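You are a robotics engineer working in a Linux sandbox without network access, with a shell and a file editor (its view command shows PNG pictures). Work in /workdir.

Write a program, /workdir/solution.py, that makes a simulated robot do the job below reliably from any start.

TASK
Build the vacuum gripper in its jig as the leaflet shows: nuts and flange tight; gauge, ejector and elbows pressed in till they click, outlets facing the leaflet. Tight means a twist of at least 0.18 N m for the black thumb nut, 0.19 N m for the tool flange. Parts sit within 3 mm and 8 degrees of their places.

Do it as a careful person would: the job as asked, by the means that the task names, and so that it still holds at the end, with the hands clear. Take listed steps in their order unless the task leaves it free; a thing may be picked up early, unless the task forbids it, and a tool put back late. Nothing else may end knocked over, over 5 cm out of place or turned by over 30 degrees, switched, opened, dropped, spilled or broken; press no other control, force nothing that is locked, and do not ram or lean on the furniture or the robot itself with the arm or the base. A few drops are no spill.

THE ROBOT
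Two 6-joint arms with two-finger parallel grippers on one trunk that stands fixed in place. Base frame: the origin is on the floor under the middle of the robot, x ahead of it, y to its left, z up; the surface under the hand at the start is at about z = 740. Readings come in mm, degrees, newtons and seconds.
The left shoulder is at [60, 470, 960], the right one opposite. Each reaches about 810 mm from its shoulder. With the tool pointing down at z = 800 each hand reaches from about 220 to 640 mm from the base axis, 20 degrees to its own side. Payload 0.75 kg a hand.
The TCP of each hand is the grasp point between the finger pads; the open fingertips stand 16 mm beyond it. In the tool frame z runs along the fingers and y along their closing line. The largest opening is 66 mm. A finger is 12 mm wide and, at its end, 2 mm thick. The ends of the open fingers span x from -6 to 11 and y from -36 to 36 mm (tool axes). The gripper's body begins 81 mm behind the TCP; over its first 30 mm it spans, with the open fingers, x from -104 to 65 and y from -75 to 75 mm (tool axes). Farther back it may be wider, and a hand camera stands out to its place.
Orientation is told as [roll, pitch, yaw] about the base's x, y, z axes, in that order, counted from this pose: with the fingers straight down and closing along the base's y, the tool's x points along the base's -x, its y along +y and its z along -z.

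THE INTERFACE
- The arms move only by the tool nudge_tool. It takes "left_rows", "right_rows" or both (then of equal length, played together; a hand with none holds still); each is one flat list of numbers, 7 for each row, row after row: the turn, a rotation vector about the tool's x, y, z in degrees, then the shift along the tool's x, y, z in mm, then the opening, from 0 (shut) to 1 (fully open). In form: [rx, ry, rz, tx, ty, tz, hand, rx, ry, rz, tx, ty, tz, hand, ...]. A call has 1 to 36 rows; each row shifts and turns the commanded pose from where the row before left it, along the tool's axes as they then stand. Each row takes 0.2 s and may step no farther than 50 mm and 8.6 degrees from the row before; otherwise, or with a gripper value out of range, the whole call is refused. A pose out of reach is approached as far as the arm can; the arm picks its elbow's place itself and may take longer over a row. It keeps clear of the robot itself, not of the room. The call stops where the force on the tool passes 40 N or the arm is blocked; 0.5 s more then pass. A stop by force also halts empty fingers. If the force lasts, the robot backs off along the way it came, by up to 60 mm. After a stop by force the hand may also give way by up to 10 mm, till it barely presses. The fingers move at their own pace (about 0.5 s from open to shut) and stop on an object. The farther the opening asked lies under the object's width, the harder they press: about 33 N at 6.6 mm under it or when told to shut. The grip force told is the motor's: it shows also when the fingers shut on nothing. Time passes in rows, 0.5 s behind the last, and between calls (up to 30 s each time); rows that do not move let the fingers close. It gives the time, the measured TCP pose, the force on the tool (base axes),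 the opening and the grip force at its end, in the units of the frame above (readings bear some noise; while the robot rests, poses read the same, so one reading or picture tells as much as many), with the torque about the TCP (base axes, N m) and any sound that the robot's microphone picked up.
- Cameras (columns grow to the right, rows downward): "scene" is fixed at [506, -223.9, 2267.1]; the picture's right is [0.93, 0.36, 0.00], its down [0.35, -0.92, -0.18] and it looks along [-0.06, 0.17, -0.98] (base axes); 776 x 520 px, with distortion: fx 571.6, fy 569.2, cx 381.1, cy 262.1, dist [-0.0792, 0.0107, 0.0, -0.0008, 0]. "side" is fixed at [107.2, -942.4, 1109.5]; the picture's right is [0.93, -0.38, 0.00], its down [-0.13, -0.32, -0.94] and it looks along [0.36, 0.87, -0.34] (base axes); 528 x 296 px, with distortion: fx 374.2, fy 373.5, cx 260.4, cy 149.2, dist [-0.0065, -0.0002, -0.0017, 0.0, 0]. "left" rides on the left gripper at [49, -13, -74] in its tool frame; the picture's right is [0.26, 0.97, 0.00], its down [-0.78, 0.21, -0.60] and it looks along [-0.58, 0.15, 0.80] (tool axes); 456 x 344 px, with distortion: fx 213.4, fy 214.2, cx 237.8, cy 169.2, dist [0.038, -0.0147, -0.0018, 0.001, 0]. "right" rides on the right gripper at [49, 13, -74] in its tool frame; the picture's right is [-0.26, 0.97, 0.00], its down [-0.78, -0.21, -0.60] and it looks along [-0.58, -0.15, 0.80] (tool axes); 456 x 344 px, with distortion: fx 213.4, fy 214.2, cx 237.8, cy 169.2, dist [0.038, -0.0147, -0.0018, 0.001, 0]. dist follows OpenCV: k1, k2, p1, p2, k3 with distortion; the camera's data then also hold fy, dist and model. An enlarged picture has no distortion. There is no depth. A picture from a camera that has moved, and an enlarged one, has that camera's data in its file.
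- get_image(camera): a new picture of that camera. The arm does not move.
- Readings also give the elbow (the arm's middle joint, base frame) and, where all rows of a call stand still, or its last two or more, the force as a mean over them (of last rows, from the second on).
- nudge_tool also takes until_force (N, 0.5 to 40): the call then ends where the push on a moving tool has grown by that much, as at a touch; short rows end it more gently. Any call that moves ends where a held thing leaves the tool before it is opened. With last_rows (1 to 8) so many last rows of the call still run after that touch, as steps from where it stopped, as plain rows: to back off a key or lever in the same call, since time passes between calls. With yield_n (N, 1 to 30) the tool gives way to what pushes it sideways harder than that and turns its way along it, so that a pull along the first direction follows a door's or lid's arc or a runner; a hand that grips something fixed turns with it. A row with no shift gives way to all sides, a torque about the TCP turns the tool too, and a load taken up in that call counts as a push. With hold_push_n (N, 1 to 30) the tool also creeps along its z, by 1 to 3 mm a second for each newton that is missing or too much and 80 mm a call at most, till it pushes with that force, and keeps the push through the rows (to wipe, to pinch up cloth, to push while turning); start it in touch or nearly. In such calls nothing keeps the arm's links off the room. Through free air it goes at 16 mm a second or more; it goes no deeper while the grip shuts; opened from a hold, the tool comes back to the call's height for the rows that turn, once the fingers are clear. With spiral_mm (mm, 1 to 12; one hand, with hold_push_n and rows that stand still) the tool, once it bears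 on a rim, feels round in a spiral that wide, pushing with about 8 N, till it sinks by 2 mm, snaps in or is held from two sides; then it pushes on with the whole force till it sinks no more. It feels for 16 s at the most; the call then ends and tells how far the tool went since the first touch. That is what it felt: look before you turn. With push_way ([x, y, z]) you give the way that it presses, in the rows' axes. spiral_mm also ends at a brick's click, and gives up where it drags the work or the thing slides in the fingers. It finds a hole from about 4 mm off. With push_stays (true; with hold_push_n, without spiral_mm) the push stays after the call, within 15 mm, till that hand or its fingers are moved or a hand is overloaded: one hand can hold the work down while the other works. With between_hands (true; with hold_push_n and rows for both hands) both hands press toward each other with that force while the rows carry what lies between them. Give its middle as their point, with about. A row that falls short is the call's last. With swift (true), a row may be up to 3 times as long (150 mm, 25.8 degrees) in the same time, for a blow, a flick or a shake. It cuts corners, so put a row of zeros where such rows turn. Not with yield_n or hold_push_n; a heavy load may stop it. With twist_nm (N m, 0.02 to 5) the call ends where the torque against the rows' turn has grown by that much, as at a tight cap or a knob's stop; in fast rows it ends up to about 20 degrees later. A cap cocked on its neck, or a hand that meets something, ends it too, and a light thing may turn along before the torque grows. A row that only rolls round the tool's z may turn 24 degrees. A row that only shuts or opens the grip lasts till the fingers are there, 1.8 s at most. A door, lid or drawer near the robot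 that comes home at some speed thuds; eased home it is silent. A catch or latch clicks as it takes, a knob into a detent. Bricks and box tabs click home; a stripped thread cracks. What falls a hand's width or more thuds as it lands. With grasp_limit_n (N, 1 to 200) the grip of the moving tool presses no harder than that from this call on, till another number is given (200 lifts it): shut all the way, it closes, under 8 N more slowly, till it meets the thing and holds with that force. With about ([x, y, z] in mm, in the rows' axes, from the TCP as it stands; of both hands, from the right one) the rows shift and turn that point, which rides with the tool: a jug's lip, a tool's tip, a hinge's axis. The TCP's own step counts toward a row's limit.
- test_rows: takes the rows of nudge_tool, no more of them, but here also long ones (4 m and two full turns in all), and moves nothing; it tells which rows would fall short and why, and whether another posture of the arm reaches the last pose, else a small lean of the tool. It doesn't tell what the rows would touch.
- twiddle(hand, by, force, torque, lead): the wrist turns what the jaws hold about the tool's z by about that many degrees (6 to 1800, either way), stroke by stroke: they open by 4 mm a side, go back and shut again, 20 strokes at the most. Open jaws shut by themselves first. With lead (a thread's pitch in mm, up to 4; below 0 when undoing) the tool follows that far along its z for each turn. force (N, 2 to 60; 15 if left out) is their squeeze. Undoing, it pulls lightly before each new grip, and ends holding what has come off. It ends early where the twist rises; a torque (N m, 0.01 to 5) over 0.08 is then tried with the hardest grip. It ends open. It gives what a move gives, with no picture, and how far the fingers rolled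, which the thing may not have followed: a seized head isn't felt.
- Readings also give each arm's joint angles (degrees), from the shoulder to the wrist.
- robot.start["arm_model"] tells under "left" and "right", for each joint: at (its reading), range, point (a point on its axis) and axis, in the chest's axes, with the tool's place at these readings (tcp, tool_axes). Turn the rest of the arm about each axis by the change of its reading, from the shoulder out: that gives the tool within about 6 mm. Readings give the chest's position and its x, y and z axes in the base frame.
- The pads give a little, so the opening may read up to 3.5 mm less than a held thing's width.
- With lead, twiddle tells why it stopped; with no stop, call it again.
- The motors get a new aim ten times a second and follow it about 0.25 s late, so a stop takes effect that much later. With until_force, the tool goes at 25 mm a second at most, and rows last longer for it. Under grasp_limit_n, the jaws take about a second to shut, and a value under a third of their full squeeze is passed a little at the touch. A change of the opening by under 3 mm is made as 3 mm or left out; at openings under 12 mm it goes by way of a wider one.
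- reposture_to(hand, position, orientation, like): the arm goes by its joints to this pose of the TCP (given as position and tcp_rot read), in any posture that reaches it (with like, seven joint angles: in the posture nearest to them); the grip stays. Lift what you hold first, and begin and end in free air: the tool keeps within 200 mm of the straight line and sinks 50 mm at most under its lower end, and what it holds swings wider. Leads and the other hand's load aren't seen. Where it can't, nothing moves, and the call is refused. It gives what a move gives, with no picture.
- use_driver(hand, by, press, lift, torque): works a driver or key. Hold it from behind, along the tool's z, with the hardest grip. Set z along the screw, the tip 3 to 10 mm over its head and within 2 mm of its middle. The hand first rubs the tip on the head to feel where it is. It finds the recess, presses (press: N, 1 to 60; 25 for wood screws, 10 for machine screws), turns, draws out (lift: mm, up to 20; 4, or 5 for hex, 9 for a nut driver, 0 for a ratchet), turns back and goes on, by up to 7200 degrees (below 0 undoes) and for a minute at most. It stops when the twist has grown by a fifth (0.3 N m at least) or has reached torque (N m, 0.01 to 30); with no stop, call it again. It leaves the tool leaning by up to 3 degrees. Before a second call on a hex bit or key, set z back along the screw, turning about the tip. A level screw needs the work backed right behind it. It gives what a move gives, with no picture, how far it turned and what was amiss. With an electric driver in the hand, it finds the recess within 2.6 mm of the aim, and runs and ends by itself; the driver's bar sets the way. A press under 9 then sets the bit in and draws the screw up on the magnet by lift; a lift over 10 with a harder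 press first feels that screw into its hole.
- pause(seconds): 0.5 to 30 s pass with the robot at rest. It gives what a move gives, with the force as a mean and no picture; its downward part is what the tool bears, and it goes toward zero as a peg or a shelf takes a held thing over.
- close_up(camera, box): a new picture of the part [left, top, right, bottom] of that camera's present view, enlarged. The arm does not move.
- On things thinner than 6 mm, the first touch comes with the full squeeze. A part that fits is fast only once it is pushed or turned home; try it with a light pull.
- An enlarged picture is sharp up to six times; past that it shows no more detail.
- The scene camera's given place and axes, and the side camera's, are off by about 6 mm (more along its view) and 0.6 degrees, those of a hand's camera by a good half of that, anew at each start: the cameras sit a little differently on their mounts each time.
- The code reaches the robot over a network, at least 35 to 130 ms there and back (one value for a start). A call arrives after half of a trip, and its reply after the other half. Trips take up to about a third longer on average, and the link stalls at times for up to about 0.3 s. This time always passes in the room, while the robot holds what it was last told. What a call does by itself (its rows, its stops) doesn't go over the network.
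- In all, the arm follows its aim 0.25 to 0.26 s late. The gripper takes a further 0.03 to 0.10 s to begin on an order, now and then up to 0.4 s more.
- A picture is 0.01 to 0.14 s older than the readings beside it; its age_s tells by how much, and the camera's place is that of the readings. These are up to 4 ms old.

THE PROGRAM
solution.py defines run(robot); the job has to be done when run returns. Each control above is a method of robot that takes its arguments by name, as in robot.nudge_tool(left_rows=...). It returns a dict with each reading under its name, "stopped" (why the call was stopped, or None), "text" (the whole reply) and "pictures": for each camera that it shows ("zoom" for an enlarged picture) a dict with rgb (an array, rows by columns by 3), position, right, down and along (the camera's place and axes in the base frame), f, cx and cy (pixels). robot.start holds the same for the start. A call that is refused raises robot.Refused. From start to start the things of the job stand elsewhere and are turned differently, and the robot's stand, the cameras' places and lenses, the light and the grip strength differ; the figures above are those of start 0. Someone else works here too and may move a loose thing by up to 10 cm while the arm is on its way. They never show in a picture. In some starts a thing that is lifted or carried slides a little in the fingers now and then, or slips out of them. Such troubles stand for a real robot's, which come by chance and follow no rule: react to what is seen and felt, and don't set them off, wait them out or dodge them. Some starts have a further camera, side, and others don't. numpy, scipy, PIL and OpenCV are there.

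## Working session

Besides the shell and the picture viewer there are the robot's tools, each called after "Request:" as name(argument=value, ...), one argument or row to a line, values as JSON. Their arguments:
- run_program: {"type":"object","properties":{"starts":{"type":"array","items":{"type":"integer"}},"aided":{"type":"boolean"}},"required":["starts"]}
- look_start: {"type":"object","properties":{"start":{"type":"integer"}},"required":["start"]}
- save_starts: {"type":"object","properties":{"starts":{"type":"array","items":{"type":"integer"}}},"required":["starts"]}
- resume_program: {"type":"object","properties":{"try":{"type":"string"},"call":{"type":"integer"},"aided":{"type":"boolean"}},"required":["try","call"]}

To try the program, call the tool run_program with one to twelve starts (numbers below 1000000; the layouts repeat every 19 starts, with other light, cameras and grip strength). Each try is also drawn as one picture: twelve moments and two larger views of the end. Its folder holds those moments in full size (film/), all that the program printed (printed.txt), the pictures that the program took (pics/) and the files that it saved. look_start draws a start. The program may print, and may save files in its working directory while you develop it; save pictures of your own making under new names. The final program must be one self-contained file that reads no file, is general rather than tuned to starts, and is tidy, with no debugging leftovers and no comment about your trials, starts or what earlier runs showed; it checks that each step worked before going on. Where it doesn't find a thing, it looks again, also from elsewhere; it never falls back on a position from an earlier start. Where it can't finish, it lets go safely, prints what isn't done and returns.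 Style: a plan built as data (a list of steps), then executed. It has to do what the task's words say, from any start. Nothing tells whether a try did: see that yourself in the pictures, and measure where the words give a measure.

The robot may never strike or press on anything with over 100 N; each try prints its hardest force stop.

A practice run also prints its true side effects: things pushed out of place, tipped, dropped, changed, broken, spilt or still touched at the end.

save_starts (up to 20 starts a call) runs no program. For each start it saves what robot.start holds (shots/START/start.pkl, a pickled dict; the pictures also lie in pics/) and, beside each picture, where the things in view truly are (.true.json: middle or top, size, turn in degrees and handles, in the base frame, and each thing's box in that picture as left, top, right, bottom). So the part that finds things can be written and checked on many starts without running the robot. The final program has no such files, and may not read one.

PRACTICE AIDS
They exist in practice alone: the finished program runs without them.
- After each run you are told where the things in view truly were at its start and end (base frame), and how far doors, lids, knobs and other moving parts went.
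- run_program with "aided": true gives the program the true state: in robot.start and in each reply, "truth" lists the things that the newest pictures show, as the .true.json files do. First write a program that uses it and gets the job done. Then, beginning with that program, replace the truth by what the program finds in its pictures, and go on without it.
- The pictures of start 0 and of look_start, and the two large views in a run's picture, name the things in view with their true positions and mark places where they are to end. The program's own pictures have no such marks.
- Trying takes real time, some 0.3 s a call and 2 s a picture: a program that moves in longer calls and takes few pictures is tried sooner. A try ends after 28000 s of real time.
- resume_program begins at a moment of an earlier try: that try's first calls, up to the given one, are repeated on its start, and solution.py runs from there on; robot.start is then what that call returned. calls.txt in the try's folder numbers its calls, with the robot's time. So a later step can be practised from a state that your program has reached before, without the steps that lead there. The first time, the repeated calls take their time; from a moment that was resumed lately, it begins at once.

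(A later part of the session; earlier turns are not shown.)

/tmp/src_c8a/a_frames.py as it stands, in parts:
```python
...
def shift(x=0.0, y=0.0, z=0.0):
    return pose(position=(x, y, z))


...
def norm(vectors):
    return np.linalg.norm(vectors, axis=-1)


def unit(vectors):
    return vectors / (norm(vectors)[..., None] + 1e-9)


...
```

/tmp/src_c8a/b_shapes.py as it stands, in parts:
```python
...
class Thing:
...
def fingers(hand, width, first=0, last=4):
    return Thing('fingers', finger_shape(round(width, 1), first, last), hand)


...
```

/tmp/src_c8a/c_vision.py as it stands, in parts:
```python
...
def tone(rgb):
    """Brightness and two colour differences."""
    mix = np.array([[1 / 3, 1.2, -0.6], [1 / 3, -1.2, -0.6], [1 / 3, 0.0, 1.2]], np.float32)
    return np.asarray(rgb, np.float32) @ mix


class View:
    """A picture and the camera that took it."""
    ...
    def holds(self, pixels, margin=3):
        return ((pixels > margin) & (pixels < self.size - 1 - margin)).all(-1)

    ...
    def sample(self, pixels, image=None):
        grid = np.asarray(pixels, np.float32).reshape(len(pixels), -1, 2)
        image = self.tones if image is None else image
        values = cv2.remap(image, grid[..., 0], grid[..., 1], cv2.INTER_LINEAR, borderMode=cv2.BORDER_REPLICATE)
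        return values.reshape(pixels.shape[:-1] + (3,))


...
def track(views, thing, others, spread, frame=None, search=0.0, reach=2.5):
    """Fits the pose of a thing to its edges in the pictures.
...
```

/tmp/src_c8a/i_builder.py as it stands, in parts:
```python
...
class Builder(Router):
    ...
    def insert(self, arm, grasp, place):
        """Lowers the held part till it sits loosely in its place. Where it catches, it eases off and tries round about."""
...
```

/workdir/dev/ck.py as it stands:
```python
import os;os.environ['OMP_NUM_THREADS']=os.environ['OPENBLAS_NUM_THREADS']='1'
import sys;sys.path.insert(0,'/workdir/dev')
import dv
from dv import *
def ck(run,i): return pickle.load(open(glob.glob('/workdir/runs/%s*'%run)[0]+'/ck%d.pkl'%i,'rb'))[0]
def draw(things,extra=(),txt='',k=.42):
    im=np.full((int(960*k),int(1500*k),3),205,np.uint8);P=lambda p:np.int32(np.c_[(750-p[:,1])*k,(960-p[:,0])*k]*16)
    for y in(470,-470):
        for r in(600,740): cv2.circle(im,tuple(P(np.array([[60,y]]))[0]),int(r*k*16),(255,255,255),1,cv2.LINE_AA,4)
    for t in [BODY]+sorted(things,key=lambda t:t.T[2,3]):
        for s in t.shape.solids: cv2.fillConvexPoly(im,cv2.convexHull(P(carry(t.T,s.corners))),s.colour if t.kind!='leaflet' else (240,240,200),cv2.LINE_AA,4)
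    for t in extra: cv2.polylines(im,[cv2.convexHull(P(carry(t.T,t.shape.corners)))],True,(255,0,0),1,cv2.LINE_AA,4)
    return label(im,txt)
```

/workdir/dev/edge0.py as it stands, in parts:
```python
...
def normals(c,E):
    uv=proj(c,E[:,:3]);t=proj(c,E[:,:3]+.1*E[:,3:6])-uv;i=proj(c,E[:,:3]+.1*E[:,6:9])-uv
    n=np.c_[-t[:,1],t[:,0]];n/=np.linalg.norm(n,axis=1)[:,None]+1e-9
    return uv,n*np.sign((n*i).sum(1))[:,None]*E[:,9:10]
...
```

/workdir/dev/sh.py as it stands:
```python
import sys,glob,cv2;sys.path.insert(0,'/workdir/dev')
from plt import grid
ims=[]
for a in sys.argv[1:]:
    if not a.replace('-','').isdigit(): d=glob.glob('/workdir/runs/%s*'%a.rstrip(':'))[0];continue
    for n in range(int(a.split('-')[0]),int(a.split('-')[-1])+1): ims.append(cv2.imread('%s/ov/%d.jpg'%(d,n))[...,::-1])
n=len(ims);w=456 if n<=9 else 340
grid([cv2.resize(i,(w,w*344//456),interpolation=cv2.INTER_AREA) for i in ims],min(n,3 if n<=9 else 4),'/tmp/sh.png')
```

View /tmp/sh.png

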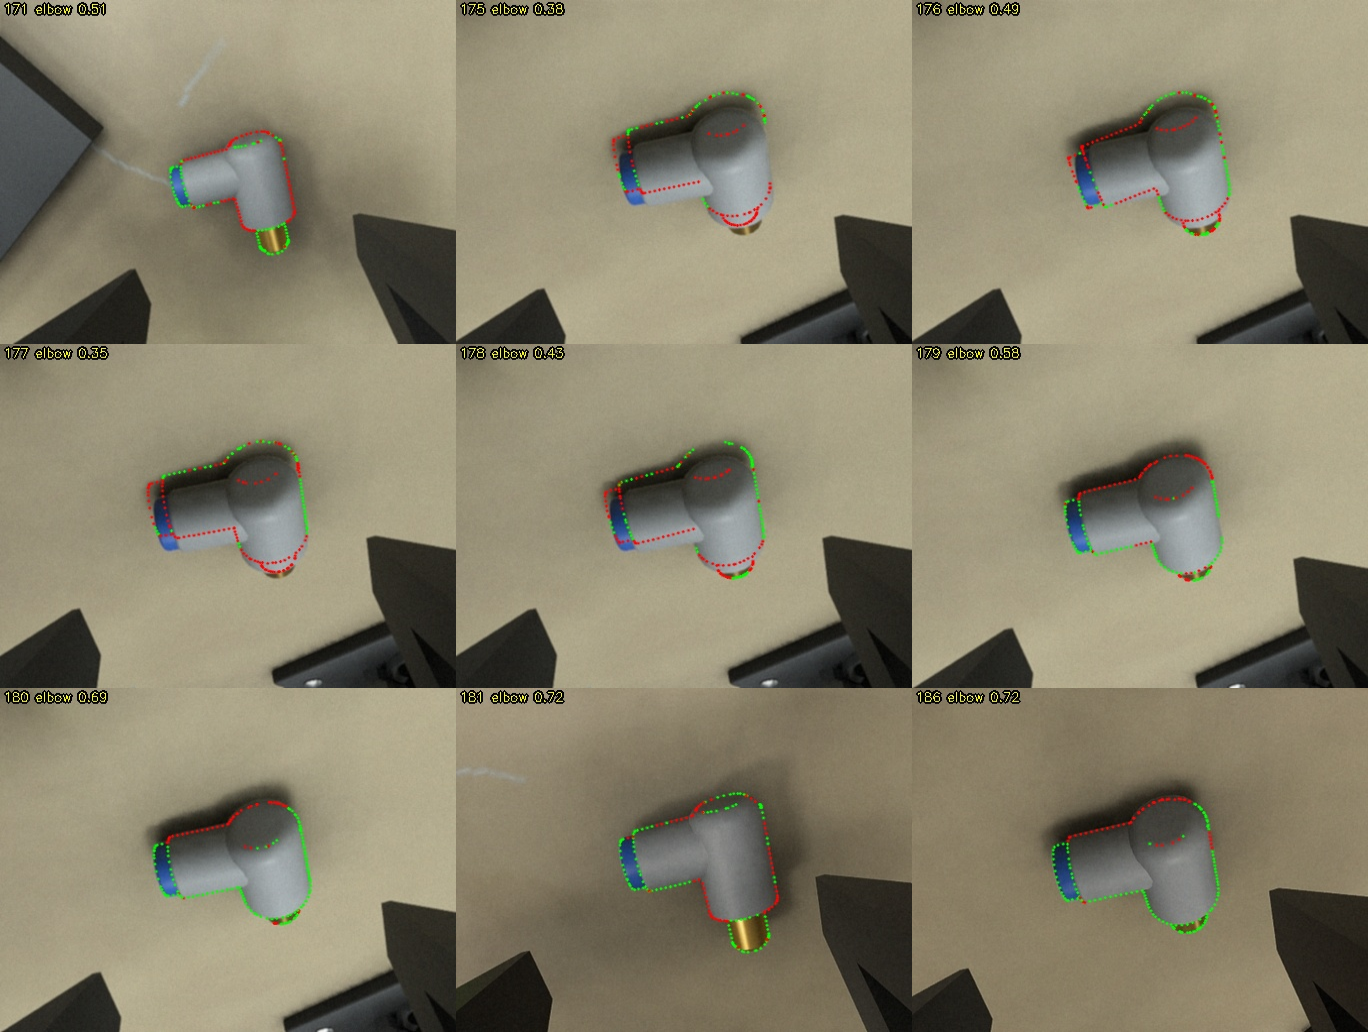

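```bash
cd /workdir; cat src/c_vision.py; sed -n 1,183p src/b_shapes.py | grep -n "elbow\|^[A-Z]" 
```

```text
# ---------------------------------------------------------------------------- pictures

def tone(rgb):
    """Brightness and two colour differences."""
    mix = np.array([[1 / 3, 1.2, -0.6], [1 / 3, -1.2, -0.6], [1 / 3, 0.0, 1.2]], np.float32)
    return np.asarray(rgb, np.float32) @ mix


class View:
    """A picture and the camera that took it."""

    def __init__(self, rgb, T, focal, centre, distortion=(0, 0, 0, 0, 0)):
        self.rgb, self.T = rgb, T
        self.focal, self.centre = np.array(focal, float), np.array(centre, float)
        self.distortion = np.array(distortion, float)
        self.size = np.array(rgb.shape[1::-1])
        self.tones = None

    @classmethod
    def of(cls, picture):
        axes = np.array([picture['right'], picture['down'], picture['along']], float).T
        T = pose(Rotation.from_matrix(axes).as_matrix(), picture['position'] - BENCH)
        return cls(picture['rgb'], T, (picture['f'], picture.get('fy', picture['f'])),
                   (picture['cx'], picture['cy']), picture.get('dist', np.zeros(5)))

    @property
    def eye(self):
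        return self.T[:3, 3]

    def project(self, points):
        local = (np.asarray(points, float) - self.eye) @ self.T[:3, :3]
        x, y = (local[..., i] / np.maximum(local[..., 2], 1.0) for i in (0, 1))
        k1, k2, p1, p2, k3 = self.distortion
        r = np.minimum(x * x + y * y, 2.5)
        gain = 1 + r * (k1 + r * (k2 + r * k3))
        bent = np.stack([x * gain + 2 * p1 * x * y + p2 * (r + 2 * x * x),
                         y * gain + 2 * p2 * x * y + p1 * (r + 2 * y * y)], -1)
        return bent * self.focal + self.centre

    def rays(self, pixels):
        flat = (np.asarray(pixels, float).reshape(-1, 2) - self.centre) / self.focal
        if self.distortion.any() and len(flat):
            flat = cv2.undistortPoints(flat[:, None], np.eye(3), self.distortion)[:, 0]
        return unit(np.c_[flat, np.ones(len(flat))] @ self.T[:3, :3].T)

    def on_plane(self, pixels, height=0.0):
        rays = self.rays(pixels)
        return self.eye + rays * (height - self.eye[2]) / np.minimum(rays[:, 2:], -1e-3)

    def scale(self, point):
        """Pixels for each mm at that point."""
        return self.focal[0] / max((point - self.eye) @ self.T[:3, 2], 20.0)

    def holds(self, pixels, margin=3):
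        return ((pixels > margin) & (pixels < self.size - 1 - margin)).all(-1)

    def balance(self, bench_colour):
        """Scales the colours so that the bench top gets its reference colour."""
        self.gain = np.float32(np.array(BEIGE) / np.maximum(bench_colour, 20))
        self.tones = cv2.GaussianBlur(tone(self.rgb * self.gain), (0, 0), 0.7)

    def expect(self, colours):
        """The tones that these colours take in this picture."""
        return tone(np.minimum(colours, 255 * self.gain))

    def sample(self, pixels, image=None):
        grid = np.asarray(pixels, np.float32).reshape(len(pixels), -1, 2)
        image = self.tones if image is None else image
        values = cv2.remap(image, grid[..., 0], grid[..., 1], cv2.INTER_LINEAR, borderMode=cv2.BORDER_REPLICATE)
        return values.reshape(pixels.shape[:-1] + (3,))


def cast(eye, rays, things):
    """For each ray: how far it goes, the colour it meets and the index of that thing (-1: the bench)."""
    depth = np.where(rays[:, 2] < -1e-3, -eye[2] / np.minimum(rays[:, 2], -1e-3), 1e6)
    colour = np.tile(np.array(BEIGE, float), (len(rays), 1))
    owner = np.full(len(rays), -1)
    for index, thing in enumerate(things):
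        origin, ways = carry(inverse(thing.T), eye), rays @ thing.T[:3, :3]
        offsets = thing.shape.centres - origin
        near = (ways @ offsets.T > 0) & ((offsets ** 2).sum(1) - (ways @ offsets.T) ** 2 < thing.shape.radii ** 2)
        for k in np.flatnonzero(near.any(0)):
            solid, chosen = thing.shape.solids[k], np.flatnonzero(near[:, k])
            slope = ways[chosen] @ solid.normals.T
            reach = (solid.offsets - solid.normals @ origin) / np.where(abs(slope) < 1e-9, 1e-9, slope)
            entries = np.where(slope < 0, reach, -np.inf)
            entry = entries.max(1)
            hit = (entry > 0) & (entry < np.where(slope >= 0, reach, np.inf).min(1)) & (entry < depth[chosen])
            upward = solid.normals[entries[hit].argmax(1)] @ thing.T[2, :3]
            chosen = chosen[hit]
            depth[chosen], owner[chosen] = entry[hit], index
            colour[chosen] = solid.side + (solid.top - solid.side) * np.maximum(upward, -0.3)[:, None]
    return depth, colour, owner


@dataclass
class Outline:
    """Points on the visible edges of a thing (in its frame), with their normals and contrasts in a picture."""
    points: np.ndarray
    pixels: np.ndarray
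    normals: np.ndarray
    contrasts: np.ndarray


def outline(view, thing, others, most=400):
    shape = thing.shape
    eye = carry(inverse(thing.T), view.eye)
    facing = ((eye - shape.edge_ends[:, :1]) * shape.edge_normals).sum(-1) > 0
    ends = shape.edge_ends[(facing[:, 0] != facing[:, 1]) | (facing.all(1) & shape.edge_sharp)]
    tips = view.project(carry(thing.T, ends))
    lengths = norm(ends[:, 1] - ends[:, 0]) * (view.holds(tips, -view.size[0]).any(1))
    total = np.r_[0, np.cumsum(lengths)]
    count = int(np.clip(total[-1] * view.scale(thing.T[:3, 3]) / 2.5, 20, most))
    along = (np.arange(count) + 0.5) / count * total[-1]
    which = np.clip(np.searchsorted(total, along) - 1, 0, len(ends) - 1)
    ways = unit(ends[which, 1] - ends[which, 0])
    points = ends[which, 0] + ways * (along - total[which])[:, None]
    placed = carry(thing.T, points)
    pixels = view.project(placed)
    normals = unit(view.project(carry(thing.T, points + 0.05 * ways)) - pixels)[:, ::-1] * [1, -1]
    keep = view.holds(pixels)
    points, placed, pixels, normals = points[keep], placed[keep], pixels[keep], normals[keep]
    sides = np.r_[pixels + 1.2 * normals, pixels - 1.2 * normals, pixels]
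    depth, colour, _ = cast(view.eye, view.rays(sides), [thing, *others])
    ahead, behind, _ = np.split(view.expect(colour), 3)
    beyond = (depth - np.tile(norm(placed - view.eye), 3)).reshape(3, -1)
    leeway = 3 + 4 / view.scale(thing.middle)
    keep = (beyond[2] > -0.8) & (beyond[:2].min(0) > -leeway) & (norm(ahead - behind) > 22)
    return Outline(points[keep], pixels[keep], normals[keep], (ahead - behind)[keep])


def match_edges(view, line, reach):
    """Searches along each normal for the expected contrast; gives the offsets and which were found."""
    spacing = max(0.5, reach / 10)
    steps = np.arange(-np.ceil(reach / spacing) - 2, np.ceil(reach / spacing) + 3) * spacing
    strip = view.sample(line.pixels[:, None] + steps[:, None] * line.normals[:, None])
    rise = (strip[:, 2:] - strip[:, :-2]) / (2 * spacing)
    slope = (rise * unit(line.contrasts)[:, None]).sum(-1)
    before, here, after = slope[:, :-2], slope[:, 1:-1], slope[:, 2:]
    steps, enough = steps[2:-2], 1.5 + 0.03 * norm(line.contrasts)[:, None]
    peaks = (here >= before) & (here > after) & (here > enough) & (here > 0.4 * norm(rise[:, 1:-1]))
    merit = peaks * np.minimum(here, 5 * enough) * np.exp(-(steps / reach) ** 2)
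    pick = np.arange(len(merit)), merit.argmax(1)
    bend = np.minimum(before[pick] - 2 * here[pick] + after[pick], -1e-6)
    offsets = steps[pick[1]] + spacing * np.clip(0.5 * (before[pick] - after[pick]) / bend, -1, 1)
    return offsets, merit[pick] > 0


def slide_outline(view, line, reach):
    """The shift in the picture, up to reach pixels, that lays an outline best on the picture's edges."""
    spacing = max(1.0, reach / 16)
    blurred = cv2.GaussianBlur(view.tones, (0, 0), 0.7 * spacing)
    steps = np.arange(-reach, reach + 0.1, spacing)
    shifts = np.stack(np.meshgrid(steps, steps), -1).reshape(-1, 2)
    few = slice(None, None, len(line.pixels) // 150 + 1)
    spots, across = line.pixels[few, None] + shifts, spacing * line.normals[few, None]
    rise = view.sample(spots + across, blurred) - view.sample(spots - across, blurred)
    agree = (rise * unit(line.contrasts[few])[:, None]).sum(-1) / (norm(rise) + 12)
    merit = (agree * view.holds(spots)).mean(0) * (1 - 0.08 * (norm(shifts) / reach) ** 2)
    return shifts[merit.argmax()], merit.max()


@dataclass
class Fit:
    """A measured pose, the share of the outline that was found and the information about its twist."""
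    T: np.ndarray
    share: float = 0.0
    count: int = 0
    information: np.ndarray = None


def track(views, thing, others, spread, frame=None, search=0.0, reach=2.5):
    """Fits the pose of a thing to its edges in the pictures.

    spread tells how far it may be off, as a twist in frame (at its middle, with the world's axes,
    unless given). search is how far to look for it first, reach how far to look for each edge.
    """
    frame = shift(*thing.middle) if frame is None else frame
    spread, local = np.array(spread, float), inverse(frame) @ thing.T
    placed = lambda twist: frame @ from_twist(twist) @ local
    twist, fit = np.zeros(6), Fit(thing.T)
    for stage in ([search] if search else []) + [reach, 0.6 * reach, 0.4 * reach, 0.0, 0.0]:
        rough = bool(search) and stage == search
        search, moved, data, count = 0.0, thing.at(placed(twist)), [], 0
        for view in views:
            line = outline(view, moved, others)
            if len(line.points) < 8:
                continue
            window = max(max(stage, 0.7) * view.scale(moved.middle), 2.0)
            if rough:
                offsets = line.normals @ slide_outline(view, line, window)[0]
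                found, window = np.ones(len(offsets), bool), 4.0
            else:
                offsets, found = match_edges(view, line, window)
            count += len(found)
            data.append((view, line.points[found], line.normals[found],
                         (line.pixels * line.normals).sum(1)[found] + offsets[found], np.full(found.sum(), window)))
        if sum(len(item[1]) for item in data) < 8:
            return Fit(thing.T)
        windows = np.concatenate([item[4] for item in data])

        def misfit(twist):
            T = placed(twist)
            return np.concatenate([(view.project(carry(T, points)) * normals).sum(1) - aims
                                   for view, points, normals, aims, _ in data])

        errors = misfit(twist)
        slopes = np.stack([misfit(twist + 0.01 * e) - errors for e in np.eye(6)], 1) / 0.01
        step = np.zeros(6)
        for width in (1.0, 0.5, 0.3, 0.25):
            weights = 1 / (1 + ((errors + slopes @ step) / (width * windows)) ** 2) / (0.25 * windows) ** 2
            weights *= min(1.0, 40 / len(weights))
            information = slopes.T @ (slopes * weights[:, None])
            step = -np.linalg.solve(information + np.diag(spread ** -2), slopes.T @ (weights * errors) + twist / spread ** 2)
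        twist = twist + step
        fit = Fit(placed(twist), (abs(errors + slopes @ step) < 0.6 * windows).sum() / count, count, information)
    return fit

3:BEIGE = (180, 168, 146)
4:BLACK, DARK, GREY, LIGHT, WHITE = (35, 35, 35), (80, 80, 83), (150, 152, 156), (220, 220, 218), (240, 242, 248)
5:METAL = (225, 225, 222)
6:GREEN, BLUE, ORANGE, BRASS = (150, 200, 70), (55, 95, 190), (245, 135, 70), (205, 160, 75)
7:NAVY, BROWN = (20, 35, 90), (70, 50, 15)
80:NESTS = (135, 45, -45, -135)
107:SHAPES = {
119:    'elbow': Shape(*stem(BRASS), drum(17.8, (12, 35), GREY), drum(17.8, (35, 38), GREY, top=12),
131:COUNTS = {'plunger': 4, 'spring': 4, 'nut': 4, 'flange': 1, 'gauge': 1, 'ejector': 1, 'elbow': 2, 'bar': 1}
132:FOLDS = {'plunger': 4, 'spring': 24, 'nut': 24, 'flange': 24, 'gauge': 24, 'ejector': 1, 'elbow': 1, 'bar': 1}
133:RESTS = {'plunger': resting('plunger', 0, 90, 105), 'spring': resting('spring', 0, 90), 'nut': resting('nut', 0, 90, 180),
136:         'elbow': resting('elbow', 90, -90), 'bar': resting('bar', 0)}
137:BODY = Thing('robot', Shape(box((-200, 175), (-640, 640), (0, 94), BLACK),
141:FINGER = np.array([(15.95, -1.94, 8.1, 0.0, 1.45), (-10.0, -10.9, 13.2, 2.45, 13.2), (-22.0, -15.5, 18.0, 3.4, 19.0),
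143:TIP = np.array([2.8, 0.0, 16.0])
```

```bash
cd /workdir; grep -h " measure " runs/03[16]_start*/out.txt | awk '{k=$3; s[k]=s[k]" "$4} END{for(k in s) print k, s[k]}' | python3 -c "
import sys,numpy as np
for l in sys.stdin:
    k,*v=l.split();v=np.array(v,float);print(k,len(v),np.percentile(v,[0,5,25,50,75]).round(2))"; grep -H " measure \| inspect \| examine \| locate " runs/03[16]_start*/out.txt | grep -v start117 | awk '$5<0.56' | sed 's/runs.//;s/.out.txt: */ /' | cut -c1-90; cat dev/why.py | head -20
```

```text
flange 24 [0.67 0.68 0.72 0.74 0.77]
gauge 40 [0.   0.56 0.74 0.85 0.93]
nut 78 [0.65 0.75 0.79 0.81 0.83]
ejector 115 [0.69 0.72 0.8  0.84 0.86]
plunger 82 [0.73 0.81 0.85 0.88 0.91]
elbow 153 [0.35 0.56 0.69 0.75 0.84]
spring 89 [0.   0.78 0.88 0.92 0.95]
bar 22 [0.8  0.83 0.89 1.   1.  ]
031_start103 #67 measure gauge 0.00 n0 [ 0.  0.  0. -0.  0. -0.]
031_start103 #68 measure gauge 0.00 n0 [ 0.  0.  0. -0.  0. -0.]
031_start103 #71 inspect gauge 0.49 n208 [ 0.6  0.1  0.5 -0.2 -0.1  0.2]
031_start103 #72 inspect gauge 0.52 n219 [ 0.8  0.2  0.8 -2.2  0.6 -0.1]
031_start103 #73 inspect gauge 0.50 n212 [ 0.  -0.   0.1 -0.1  0.  -0. ]
031_start103 #74 inspect gauge 0.50 n218 [-0.3  0.5 -2.5 -0.5  0.2 -0.1]
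031_start104 #97 inspect nut 0.43 n235 [-0.3  0.3  1.1  9.8  8.8  0.3]
031_start106 #26 locate work 0.00 n0 [0. 0. 0. 0. 0. 0.]
031_start106 #50 inspect spring 0.55 n396 [-0.6  0.8  1.7 -0.1  1.2 -0.4]
031_start111 #93 inspect nut 0.45 n234 [-0.3  0.   0.6 -4.6 13.7 -0.7]
031_start111 #147 measure elbow 0.50 n159 [-0.1 -0.4  0.9 -1.5 -2.3  0.6]
031_start111 #173 inspect elbow 0.42 n180 [-0.1 -0.3 -0.3 -1.2  1.2 -1.3]
031_start97 #58 inspect bar 0.52 n229 [-0.5  0.1 -0.1 -0.2 -0.4 -0.6]
031_start97 #59 inspect bar 0.52 n229 [-0.4  0.1 -0.1 -0.2 -0.7 -0.6]
031_start97 #62 locate work 0.00 n0 [0. 0. 0. 0. 0. 0.]
031_start97 #174 measure elbow 0.55 n163 [ 0.9 -2.1  1.5  0.9 -1.1 -0.8]
036_start115 #35 measure spring 0.00 n0 [ 0. -0.  0.  0. -0. -0.]
036_start115 #36 measure spring 0.00 n0 [ 0. -0.  0.  0. -0. -0.]
036_start115 #71 locate work 0.00 n0 [0. 0. 0. 0. 0. 0.]
036_start115 #102 inspect nut 0.44 n236 [-0.4 -0.2  0.8 -5.7 12.6  0.5]
036_start115 #103 inspect nut 0.45 n236 [-0.   0.  -0.1 -0.1  0.4  0. ]
036_start115 #167 inspect ejector 0.55 n185 [ 0.7 -0.3  0.1  0.8 -0.9 -0.3]
036_start115 #168 inspect ejector 0.55 n185 [ 0.6 -0.3  0.1  1.  -0.9 -0.4]
036_start118 #81 inspect nut 0.52 n223 [-0.3  0.4  0.2 -0.1  1.  -0.2]
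036_start118 #82 inspect nut 0.52 n223 [-0.4  0.4  0.3 -0.5  1.5 -0.6]
036_start118 #83 inspect nut 0.51 n223 [-0.   0.   0.  -0.1 -0.  -0.1]
036_start118 #172 inspect elbow 0.46 n167 [-0.3  0.3 -0.5  1.   1.4  1.5]
036_start119 #77 inspect nut 0.55 n233 [-0.4 -0.4 -0.1  0.  -0.3 -0.2]
036_start119 #78 inspect nut 0.40 n226 [ 1.3  0.5  1.7  3.1 -8.4 -0.1]
036_start119 #79 inspect nut 0.41 n224 [ 0.1  0.1  0.1  0.1 -0.2  0. ]
036_start119 #98 inspect nut 0.51 n225 [-0.3 -0.2 -0.9 -0.3 -0.1  0. ]
036_start119 #99 inspect nut 0.33 n232 [  1.3  -0.3  -0.8  -0.4 -16.1  -0.4]
036_start119 #100 inspect nut 0.34 n231 [ 0.  -0.  -0.  -0.1 -0.2 -0.1]
036_start120 #177 inspect elbow 0.53 n149 [-0.   0.  -0.3  1.3 -3.5  0.4]
036_start120 #178 inspect elbow 0.51 n149 [ 0.   0.  -0.   0.1  0.2  0.1]
036_start120 #201 inspect elbow 0.52 n139 [-0.4  0.5  0.5  0.5 -1.5  0.4]
036_start121 #68 locate work 0.00 n0 [0. 0. 0. 0. 0. 0.]
036_start124 #10 inspect plunger 0.44 n160 [ 0.7 -2.9 -0.9  0.  -2.6 -0.2]
036_start124 #68 locate work 0.00 n0 [0. 0. 0. 0. 0. 0.]
036_start126 #70 locate work 0.00 n0 [0. 0. 0. 0. 0. 0.]
036_start128 #52 inspect bar 0.46 n229 [-0.3  0.3  0.1 -0.5 -0.  -0. ]
036_start128 #53 inspect bar 0.46 n228 [-0.3  0.3  0.1 -0.5 -0.1 -0. ]
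036_start128 #54 inspect bar 0.48 n231 [-0.   0.1  0.1  0.1 -0.2  0.1]
036_start128 #130 inspect ejector 0.48 n262 [-0.3 -0.2 -3.  -0.8  1.6 -0.2]
036_start129 #171 measure elbow 0.51 n178 [-0.6 -1.5 -0.3 -1.1 -2.4 -0.3]
036_start129 #175 measure elbow 0.38 n185 [-2.1  3.  -1.2  0.  -3.2 -1.6]
036_start129 #176 measure elbow 0.49 n197 [ -0.2   0.3   3.2 -12.8  -1.9   2. ]
036_start129 #177 measure elbow 0.35 n171 [-3.   1.4 -1.   0.9 -7.2  0.8]
036_start129 #178 measure elbow 0.43 n153 [ 1.2 -0.7  0.5 -7.  -2.7 -0.3]
036_start132 #174 measure elbow 0.52 n182 [ 0.4  4.2 -0.3 -4.9 -9.6 -0.5]
036_start132 #176 inspect elbow 0.55 n121 [ 1.7 -1.9  0.4  5.7  4.6  1.4]
from ck import *
def why(b,T,things,rise,grasps):
    out=[]
    for gi,g in enumerate(grasps):
        h=T@g.hand
        if h[2,2]>-.54 or abs(h[2,1])>.45: continue
        for a in b.arms:
            st=[float(strain(a.joints_for(x))) for x in (h,h@shift(z=-HOVER),shift(z=rise)@h)]
            if a.joints_for(h)[2]<0: continue
            hands=approach(h,rise);c,r=Arm.balls(hands,g.opening(7))
            gp=min((clearance(c,r,[t],14.),t.kind) for t in things)
            out.append('g%d%s l%d st%s %s%.0f floor%.1f body%.0f q%s'%(gi,a.side[0],180-tilt(h),np.round(st,1),gp[1][:3],gp[0],(c[:,2]-r).min(),a.body_room(a.joints_for(hands),g.opening(7)),a.joints_for(h).round()))
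    return out
```

```bash
cd /workdir; python3 dev/sh.py 036_start119: 77 78 98 99 036_start128: 53 130 036_start124: 10 036_start132: 174 176 036_start118: 172 036_start115: 102 71; grep -B3 -A1 "#71 locate" runs/036_start115/out.txt | cut -c1-150; grep -h -B2 "locate work 0.00" runs/036_start12[146]/out.txt | cut -c1-150
```

```text
    #69 inspect bar 0.58 n238 [-0.  -0.  -0.1 -0.   0.2 -0. ]
    #70 inspect bar 0.58 n237 [-0.  0.  0.  0.  0.  0.]
    held [-0.3 -0.3 -0.2 -1.2  0.9  0. ] w39.8
    #71 locate work 0.00 n0 [0. 0. 0. 0. 0. 0.]
    lower c634 n21 insert left 1.9 [ 0.3  1.4 -1.9  0.1 -0.4  0.2] F[-10.9  12.2   6.1] M[0.17 0.08 0.03] w39.8
    #67 inspect bar 0.70 n267 [ 0.   0.1  0.   0.  -0.1 -0. ]
    held [-0.3 -0.5  0.3 -0.7 -0.1 -0. ] w39.9
    #68 locate work 0.00 n0 [0. 0. 0. 0. 0. 0.]
--
    #67 inspect bar 0.75 n171 [-0.  0. -0. -0.  0.  0.]
    held [ 0.2 -0.2  0.3  0.6  0.5 -0.2] w39.8
    #68 locate work 0.00 n0 [0. 0. 0. 0. 0. 0.]
--
    #69 inspect bar 0.57 n226 [-0.  0.  0.  0.  0.  0.]
    held [-0.2 -0.   0.3 -0.8 -0.2 -0.3] w39.9
    #70 locate work 0.00 n0 [0. 0. 0. 0. 0. 0.]
```

View /tmp/sh.png

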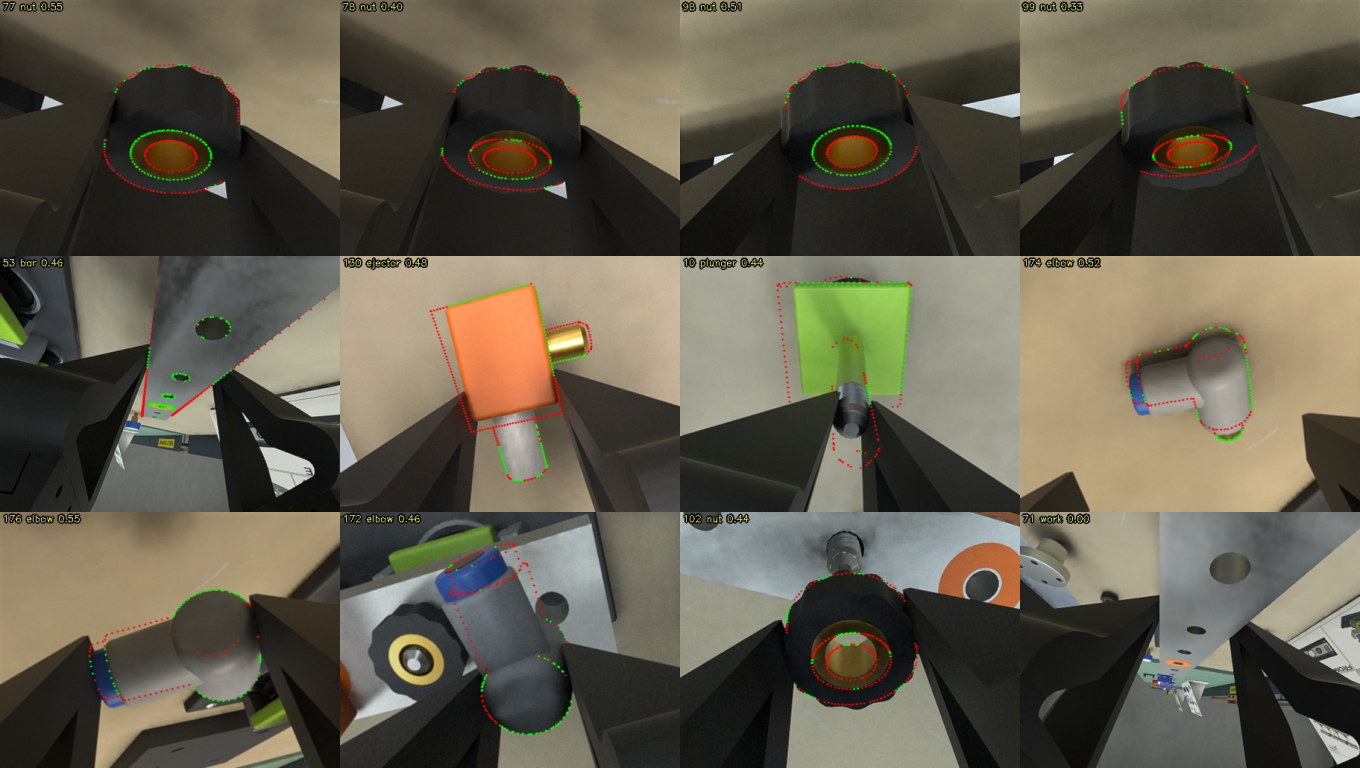

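```bash
cd /workdir; cat > dev/vw.py <<'E'
import sys;sys.path.insert(0,'/workdir/dev')
import dv
from dv import *
def load(run,n):
    rgb,d,(kind,T),others,a,k=pickle.load(open('/workdir/runs/%s/ov/%d.pkl'%(run,n),'rb'))
    v=View.__new__(View);v.__dict__.update(d);v.rgb=rgb;v.tones=cv2.GaussianBlur(tone(rgb*v.gain),(0,0),.7)
    oth=[Thing(kk,SHAPES[kk],TT) if kk in SHAPES else fingers(TT,v.width) for kk,TT in others]
    return v,Thing(kind,SHAPES[kind],T),oth,a,k
E
cat > /tmp/b.py <<'E'
import sys;sys.path.insert(0,'/workdir/dev')
from vw import *
for run,n in (('036_start129',171),('036_start129',175),('036_start129',177),('036_start132',174),('031_start111',147),('031_start97',174)):
    v,t,o,a,k=load(run,n);f=track([v],t,o,*a,**k);out=[f]
    for d in ((0,0),(3,0),(-3,0),(0,3),(0,-3)): out.append(track([v],t.at(shift(*d)@f.T),o,*a))
    out.append(track([v],t,o,*a))
    print(run,n,' | '.join('%.2f %s'%(f.share,(t.at(f.T).middle-t.middle)[:2].round(1)) for f in out))
E
python3 /tmp/b.py
```

```text
036_start129 171 0.51 [-0.6 -1.5] | 0.53 [-0.7 -1.6] | 0.56 [-0.7 -1.6] | 0.53 [-0.7 -1.6] | 0.53 [-0.7 -1.6] | 0.54 [-0.7 -1.6] | 0.53 [-0.7 -1.5]
036_start129 175 0.38 [-2.1  3. ] | 0.47 [-1.2  2.8] | 0.58 [0.9 1.5] | 0.34 [-2.   3.2] | 0.43 [-1.4  2.9] | 0.22 [-0.3  0.2] | 0.73 [2.  0.9]
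036_start129 177 0.35 [-3.   1.4] | 0.43 [-2.1  0.8] | 0.46 [-0.9  0.2] | 0.41 [-2.5  1. ] | 0.39 [-1.6  0.6] | 0.38 [-2.3  0.5] | 0.64 [ 0.8 -1. ]
036_start132 174 0.52 [0.4 4.2] | 0.50 [0.6 3.8] | 0.51 [1.  3.2] | 0.47 [-0.2  4.4] | 0.51 [-0.2  5.1] | 0.72 [2.  1.2] | 0.73 [1.9 1.3]
031_start111 147 0.50 [-0.1 -0.4] | 0.71 [-0.2 -0.1] | 0.71 [-0.2 -0.1] | 0.37 [-0.9  3.2] | 0.71 [-0.2 -0.1] | 0.70 [-0.2 -0.1] | 0.71 [-0.2 -0.2]
031_start97 174 0.55 [ 0.9 -2.1] | 0.55 [ 0.8 -1.9] | 0.53 [ 2.5 -2.9] | 0.61 [ 0.6 -1.5] | 0.58 [ 0.5 -1.1] | 0.53 [ 1.1 -2.3] | 0.56 [ 0.7 -1.7]
```

```bash
cd /workdir; grep -n "search=\|slide_outline" src/*.py | cut -c1-170; cat > /tmp/b.py <<'E'
import sys;sys.path.insert(0,'/workdir/dev')
from vw import *
import dv
def mk(w):
  W=np.array([w,1,1],np.float32)
  def slide_outline(view, line, reach):
    spacing = max(1.0, reach / 16)
    blurred = cv2.GaussianBlur(view.tones, (0, 0), 0.7 * spacing)*W
    steps = np.arange(-reach, reach + 0.1, spacing)
    shifts = np.stack(np.meshgrid(steps, steps), -1).reshape(-1, 2)
    few = slice(None, None, len(line.pixels) // 150 + 1)
    spots, across = line.pixels[few, None] + shifts, spacing * line.normals[few, None]
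    rise = view.sample(spots + across, blurred) - view.sample(spots - across, blurred)
    agree = (rise * unit(line.contrasts[few]*W)[:, None]).sum(-1) / (norm(rise) + 12)
    merit = (agree * view.holds(spots)).mean(0) * (1 - 0.08 * (norm(shifts) / reach) ** 2)
    return shifts[merit.argmax()], merit.max()
  return slide_outline
for run,n in (('036_start129',171),('036_start129',175),('036_start129',177),('036_start132',174),('031_start111',147),('031_start97',174)):
    v,t,o,a,k=load(run,n);out=[]
    for w in (1,.5,.35,.2):
        dv.slide_outline=mk(w);out.append(track([v],t,o,*a,**k))
    print(run,n,' | '.join('%.2f %s'%(f.share,(t.at(f.T).middle-t.middle)[:2].round(1)) for f in out))
E
python3 /tmp/b.py
```

```text
src/c_vision.py:149:def slide_outline(view, line, reach):
src/c_vision.py:172:def track(views, thing, others, spread, frame=None, search=0.0, reach=2.5):
src/c_vision.py:191:                offsets = line.normals @ slide_outline(view, line, window)[0]
src/e_arm.py:349:            fit = track([view], guess, others, (15, 15, 15, 5, 5, 3), view.T, search=60 if unsure else 25, reach=7)
src/g_cell.py:146:        fit = track([view], part, others, (search / 2, search / 2, 0.7, tip, tip, yaw), search=search)
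src/g_cell.py:165:            slid = track([view], part, others, (5, 0.7, 5, 3, 10, 3), frame, search=10, reach=4)
036_start129 171 0.51 [-0.6 -1.5] | 0.51 [-0.6 -1.5] | 0.51 [-0.6 -1.5] | 0.52 [-0.7 -1.5]
036_start129 175 0.38 [-2.1  3. ] | 0.71 [2.  0.9] | 0.71 [2.  0.9] | 0.71 [2.  0.9]
036_start129 177 0.35 [-3.   1.4] | 0.62 [ 0.7 -0.9] | 0.62 [ 0.7 -0.9] | 0.62 [ 0.7 -0.9]
036_start132 174 0.52 [0.4 4.2] | 0.74 [1.9 1.3] | 0.74 [1.9 1.3] | 0.74 [1.9 1.3]
031_start111 147 0.50 [-0.1 -0.4] | 0.71 [-0.2 -0.2] | 0.71 [-0.2 -0.2] | 0.71 [-0.2 -0.2]
031_start97 174 0.55 [ 0.9 -2.1] | 0.55 [ 0.9 -2.1] | 0.55 [ 0.9 -2.1] | 0.55 [ 0.9 -2.1]
```

```bash
cd /workdir; awk '/STEP 6 /,/STEP 10 /' runs/036_start126/out.txt | grep "hop\|insert\|locate\|held" | awk '/hop/{b=""} {b=b"\n"$0} /insert/{n++} /hop/{n=0} n==14{print b; exit}' | cut -c1-140; sed -n 95,128p src/b_shapes.py
```

```text
  hop c298 spring left g0 lean 0/0 from [432. 295.  -1.] to [415.  97.  51.] yaw -135
    held [ 0.1  0.5  2.4  0.3 -0.7 -0. ] w20.0
    held [ 0.   0.4  2.7  0.3 -0.8 -0.1] w20.0
    #33 locate work 0.94 n48 [-0.3  0.8  0.1 -0.3 -0.3 -0.1]
    lower c329 n8 insert left 51.4 [ -0.3   0.7 -51.4   0.5  -0.   -0. ] F[-4.6  2.9  9.6] M[-0.01  0.1   0.09] w20.0
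    held [-0.   0.5  2.8  0.5 -0.9 -0.2] w20.0
    lower c339 n5 insert left 51.5 [ -0.2   1.  -51.5   0.4  -0.1  -0. ] F[-3.7  2.6  6.7] M[-0.04  0.11 -0.04] w20.0
    held [-0.1  0.5  2.8  0.5 -0.9 -0.4] w20.0
    lower c347 n4 insert left 51.4 [ -0.5   0.8 -51.4   0.6   0.3  -0.1] F[-0.1 -1.   6.1] M[-0.08  0.02 -0.03] w20.0
    held [-0.   0.5  2.8  0.5 -0.9 -0.5] w20.0
    lower c360 n5 insert left 51.3 [ -0.8   1.8 -51.3   0.5   0.4   0.2] F[ 2.  -2.3  9.4] M[ 0.04  0.07 -0.01] w20.0
    held [-0.   0.4  2.8  0.5 -0.9 -0.6] w20.0
    lower c371 n7 insert left 51.4 [ -0.8   1.7 -51.4   0.1  -0.3   0.1] F[-5.   3.5  6.7] M[-0.12 -0.04  0.07] w20.0
    held [-0.   0.5  2.8  0.5 -1.  -0.7] w20.0
    lower c387 n8 insert left 51.4 [ -1.2   1.6 -51.4   0.6   0.1  -0.2] F[-5.1  3.3  9.6] M[-0.15 -0.09  0.07] w20.0
    held [-0.   0.5  2.9  0.6 -1.  -0.8] w20.0
    lower c401 n6 insert left 51.5 [ -0.5   1.  -51.5   0.1   0.5   0.1] F[-2.6  3.7  7.3] M[-0.12 -0.15 -0.02] w20.0
    held [ 0.   0.5  2.7  0.6 -1.  -0.9] w20.0
    lower c412 n6 insert left 51.3 [ -0.4   0.9 -51.3   0.5  -0.   -0. ] F[-3.9  2.7  9.6] M[0.08 0.17 0.09] w20.0
    held [ 0.1  0.5  2.8  0.5 -1.2 -1. ] w19.9
    lower c425 n6 insert left 51.3 [ -0.1   1.6 -51.3  -0.2   0.9  -0. ] F[-4.   4.8  8.6] M[-0.15 -0.1   0.15] w19.9
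    held [ 0.1  0.4  2.8  0.5 -1.2 -1.1] w19.9
    lower c436 n6 insert left 51.2 [ -1.1   1.6 -51.2   0.5   0.3  -0.2] F[ 5.2 -6.6 11.4] M[-0.03 -0.04  0.07] w19.9
    held [ 0.1  0.5  2.8  0.6 -1.2 -1.2] w19.9
    lower c449 n5 insert left 51.5 [ -1.1   1.  -51.5   0.3   0.3   0.1] F[ 0.5 -2.1 11.4] M[ 0.06  0.18 -0.1 ] w19.9
    held [ 0.3  0.4  2.8  0.4 -1.9 -1.3] w19.9
    lower c465 n8 insert left 51.2 [ -0.1   2.  -51.2   0.1   0.4  -0.2] F[-4.8  4.4  9.2] M[-0.04 -0.21  0.06] w19.9
    held [ 0.3  0.4  2.9  0.4 -2.  -1.3] w19.9
    lower c477 n4 insert left 54.3 [ -1.5   0.1 -54.3   0.5   0.3   0.1] F[ 0.6 -1.6  9.2] M[ 0.02  0.06 -0.09] w19.9
    held [ 0.3  0.4  2.8  0.5 -1.9 -1.4] w19.9
    lower c511 n26 insert left -1.6 [-0.   0.4  1.6 -0.5  0.5  0.1] F[ 1.9 -0.2  2. ] M[0.04 0.09 0.01] w19.9
    solids += [spot(11 if y in NESTS else 10.3, 20.05, BLACK, (0, y)) for y in (*NESTS, 177, 90, 0, -90, -177)]
    return Shape(*solids)


def stem(colour):
    return drum(7, (0, 2), colour, top=9.8), drum(9.8, (2, 12), colour)


def outlet(diameter, xs, z, colour):
    return drum(diameter, xs, colour).moved(shift(z=z) @ turn('y', 90))


SHAPES = {
    'jig': jig_shape(),
    'bar': bar_shape(),
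    'holder': Shape(box((-80, 80), (-100, 100), (0, 16), DARK)),
    'leaflet': Shape(Solid([(x, y, z) for y in (-211, 211) for x, z in ((0, 0), (150, 262), (185, 0))], LIGHT)),
    'plunger': Shape(drum(42, (0, 8), BLACK, top=26), drum(22, (8, 20), BLACK), box((-21.8, 21.8), (-21.8, 21.8), (20.4, 27.5), GREEN),
                     drum(9.8, (27.5, 92), GREY), drum(9.8, (92, 97), GREY, top=4.4)),
    'spring': Shape(drum(20.6, (1, 29.5), BLUE), spot(11.5, 29.5, NAVY)),
    'nut': Shape(drum(16.4, (0, 2), BRASS), drum(27.2, (2, 14), BLACK), spot(16.4, 14, BRASS), spot(10.4, 14.05, BROWN)),
    'flange': Shape(*stem(GREY), drum(26, (12, 40), METAL), drum(49.4, (40, 52), METAL)),
    'gauge': Shape(*stem(BRASS), drum(17, (12, 26), BRASS), drum(39.5, (26.5, 45.7), BLUE), spot(34, 45.7, WHITE)),
    'ejector': Shape(*stem(BRASS), box((-17.8, 17.8), (-9.8, 9.8), (12.2, 39.8), ORANGE), outlet(14, (17.8, 39.8), 28, WHITE)),
    'elbow': Shape(*stem(BRASS), drum(17.8, (12, 35), GREY), drum(17.8, (35, 38), GREY, top=12),
                   outlet(14.8, (0, 22), 29, GREY), outlet(12.4, (22, 25.8), 29, BLUE)),
}


def resting(kind, *angles, axis='x'):
    """The poses of a part that rests on the bench, with its middle over the origin, tipped by these angles."""
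    shape, tipped = SHAPES[kind], [turn(axis, angle) for angle in angles]
    return [shift(*-carry(T, shape.middle)[:2], -carry(T, shape.corners)[:, 2].min()) @ T for T in tipped]
```

```bash
cd /workdir; for w in locate examine; do grep -H " $w " runs/03[16]_start*/out.txt | grep -v "start117\|n0 " | sed 's/runs.//;s/.out.txt: */ /' | sort -k5,5n | head -7 | cut -c1-100; done; grep -H " locate " runs/03[16]_start*/out.txt | grep -v "start117\|n0 " | sed 's/runs.//;s/.out.txt: */ /;s/ n\([0-9]\)/ \1/' | sort -k6,6n | head -5 | cut -c1-100;  grep -H " examine " runs/03[16]_start*/out.txt | sed 's/runs.//;s/.out.txt: */ /' | tr -d '[]' | python3 -c "
import sys,numpy as np,collections
D=collections.defaultdict(list)
for l in sys.stdin:
    w=l.split();D[w[3]].append([float(x) for x in w[6:12]])
np.set_printoptions(precision=1,suppress=True)
for k,v in D.items(): v=np.array(v);print(k,len(v),'min',v.min(0),'max',v.max(0))"
```

```text
031_start108 #4 locate work 0.60 n118 [-1.4 -0.3  0.9 -0.2  0.4  0. ]
031_start108 #26 locate work 0.62 n60 [-0.2 -0.3 -0.8 -0.1 -0.1 -0.2]
036_start131 #12 locate work 0.62 n144 [-0.2  0.1  0.8 -0.4  0.  -0.2]
031_start103 #23 locate work 0.63 n59 [-0.4 -0.4 -0.2  0.7  0.6  0.1]
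031_start111 #54 locate work 0.63 n41 [-0.2  0.2  1.6 -0.1 -0.3  0.2]
036_start129 #4 locate work 0.64 n149 [-0.4 -0.5 -0.1  0.4  0.2  0.2]
031_start108 #11 locate work 0.65 n141 [ 0.  -1.2 -0.8  0.1 -0.   0.2]
036_start115 #42 examine spring 0.60 n143 [-0.2 -0.2  0.1  0.4 -0.5  0. ]
036_start118 #32 examine spring 0.60 n144 [-0.1  0.7  1.  -0.6  0.   0. ]
031_start97 #32 examine spring 0.64 n146 [-0.6  0.1  2.5 -0.8  0.1 -0. ]
036_start126 #62 examine spring 0.64 n150 [ 0.5 -0.5  0.9  0.6  0.   0. ]
036_start126 #29 examine spring 0.65 n156 [-0.1  0.5  0.8  0.3 -0.2  0. ]
031_start103 #44 examine spring 0.68 n171 [-0.2  0.7  1.1  0.4 -0.8  0. ]
036_start126 #48 examine spring 0.68 n185 [ 0.7 -0.6  0.4 -0.6 -0.6  0. ]
031_start104 #61 locate work 1.00 8 [-0.5  0.7  0.3  0.1  0.   0.1]
036_start115 #26 locate work 1.00 8 [ 1.7  1.  -1.2  0.   0.   0. ]
031_start111 #53 locate work 1.00 9 [-0.1 -0.   0.   0.   0.   0. ]
036_start118 #58 locate work 1.00 10 [-0.6  0.   0.  -0.   0.  -0.1]
036_start128 #58 locate work 1.00 10 [-0.   0.   0.  -0.   0.  -0.1]
plunger 80 min [-1.1 -1.2 -0.8 -1.2 -1.1 -1.1] max [1.8 1.4 2.5 0.7 0.7 1.8]
spring 80 min [-1.2 -1.5 -0.2 -2.1 -2.4  0. ] max [0.9 1.2 3.7 2.6 1.8 0. ]
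bar 16 min [-0.3 -1.2 -1.2 -0.7 -0.5 -0.3] max [0.8 1.  2.7 0.6 0.7 0.2]
nut 121 min [-1.3 -1.1  0.1 -0.8 -0.9 -0. ] max [ 1.5  1.2  2.9  0.8  0.9 -0. ]
flange 30 min [-0.6 -0.8 -2.7 -1.2 -1.  -0. ] max [ 0.8  0.6  0.5  1.1  3.1 -0. ]
gauge 30 min [-0.2 -0.9 -0.5 -0.8 -0.4  0. ] max [0.7 0.9 0.7 0.4 1.  0. ]
ejector 43 min [-0.9 -0.7 -2.9 -0.9 -1.3 -3.2] max [ 1.3  1.2 -0.7  2.2  1.9  1. ]
elbow 74 min [-0.7 -1.4 -1.2 -1.2 -0.7 -3.4] max [0.8 1.2 1.6 1.7 1.6 2.6]
```

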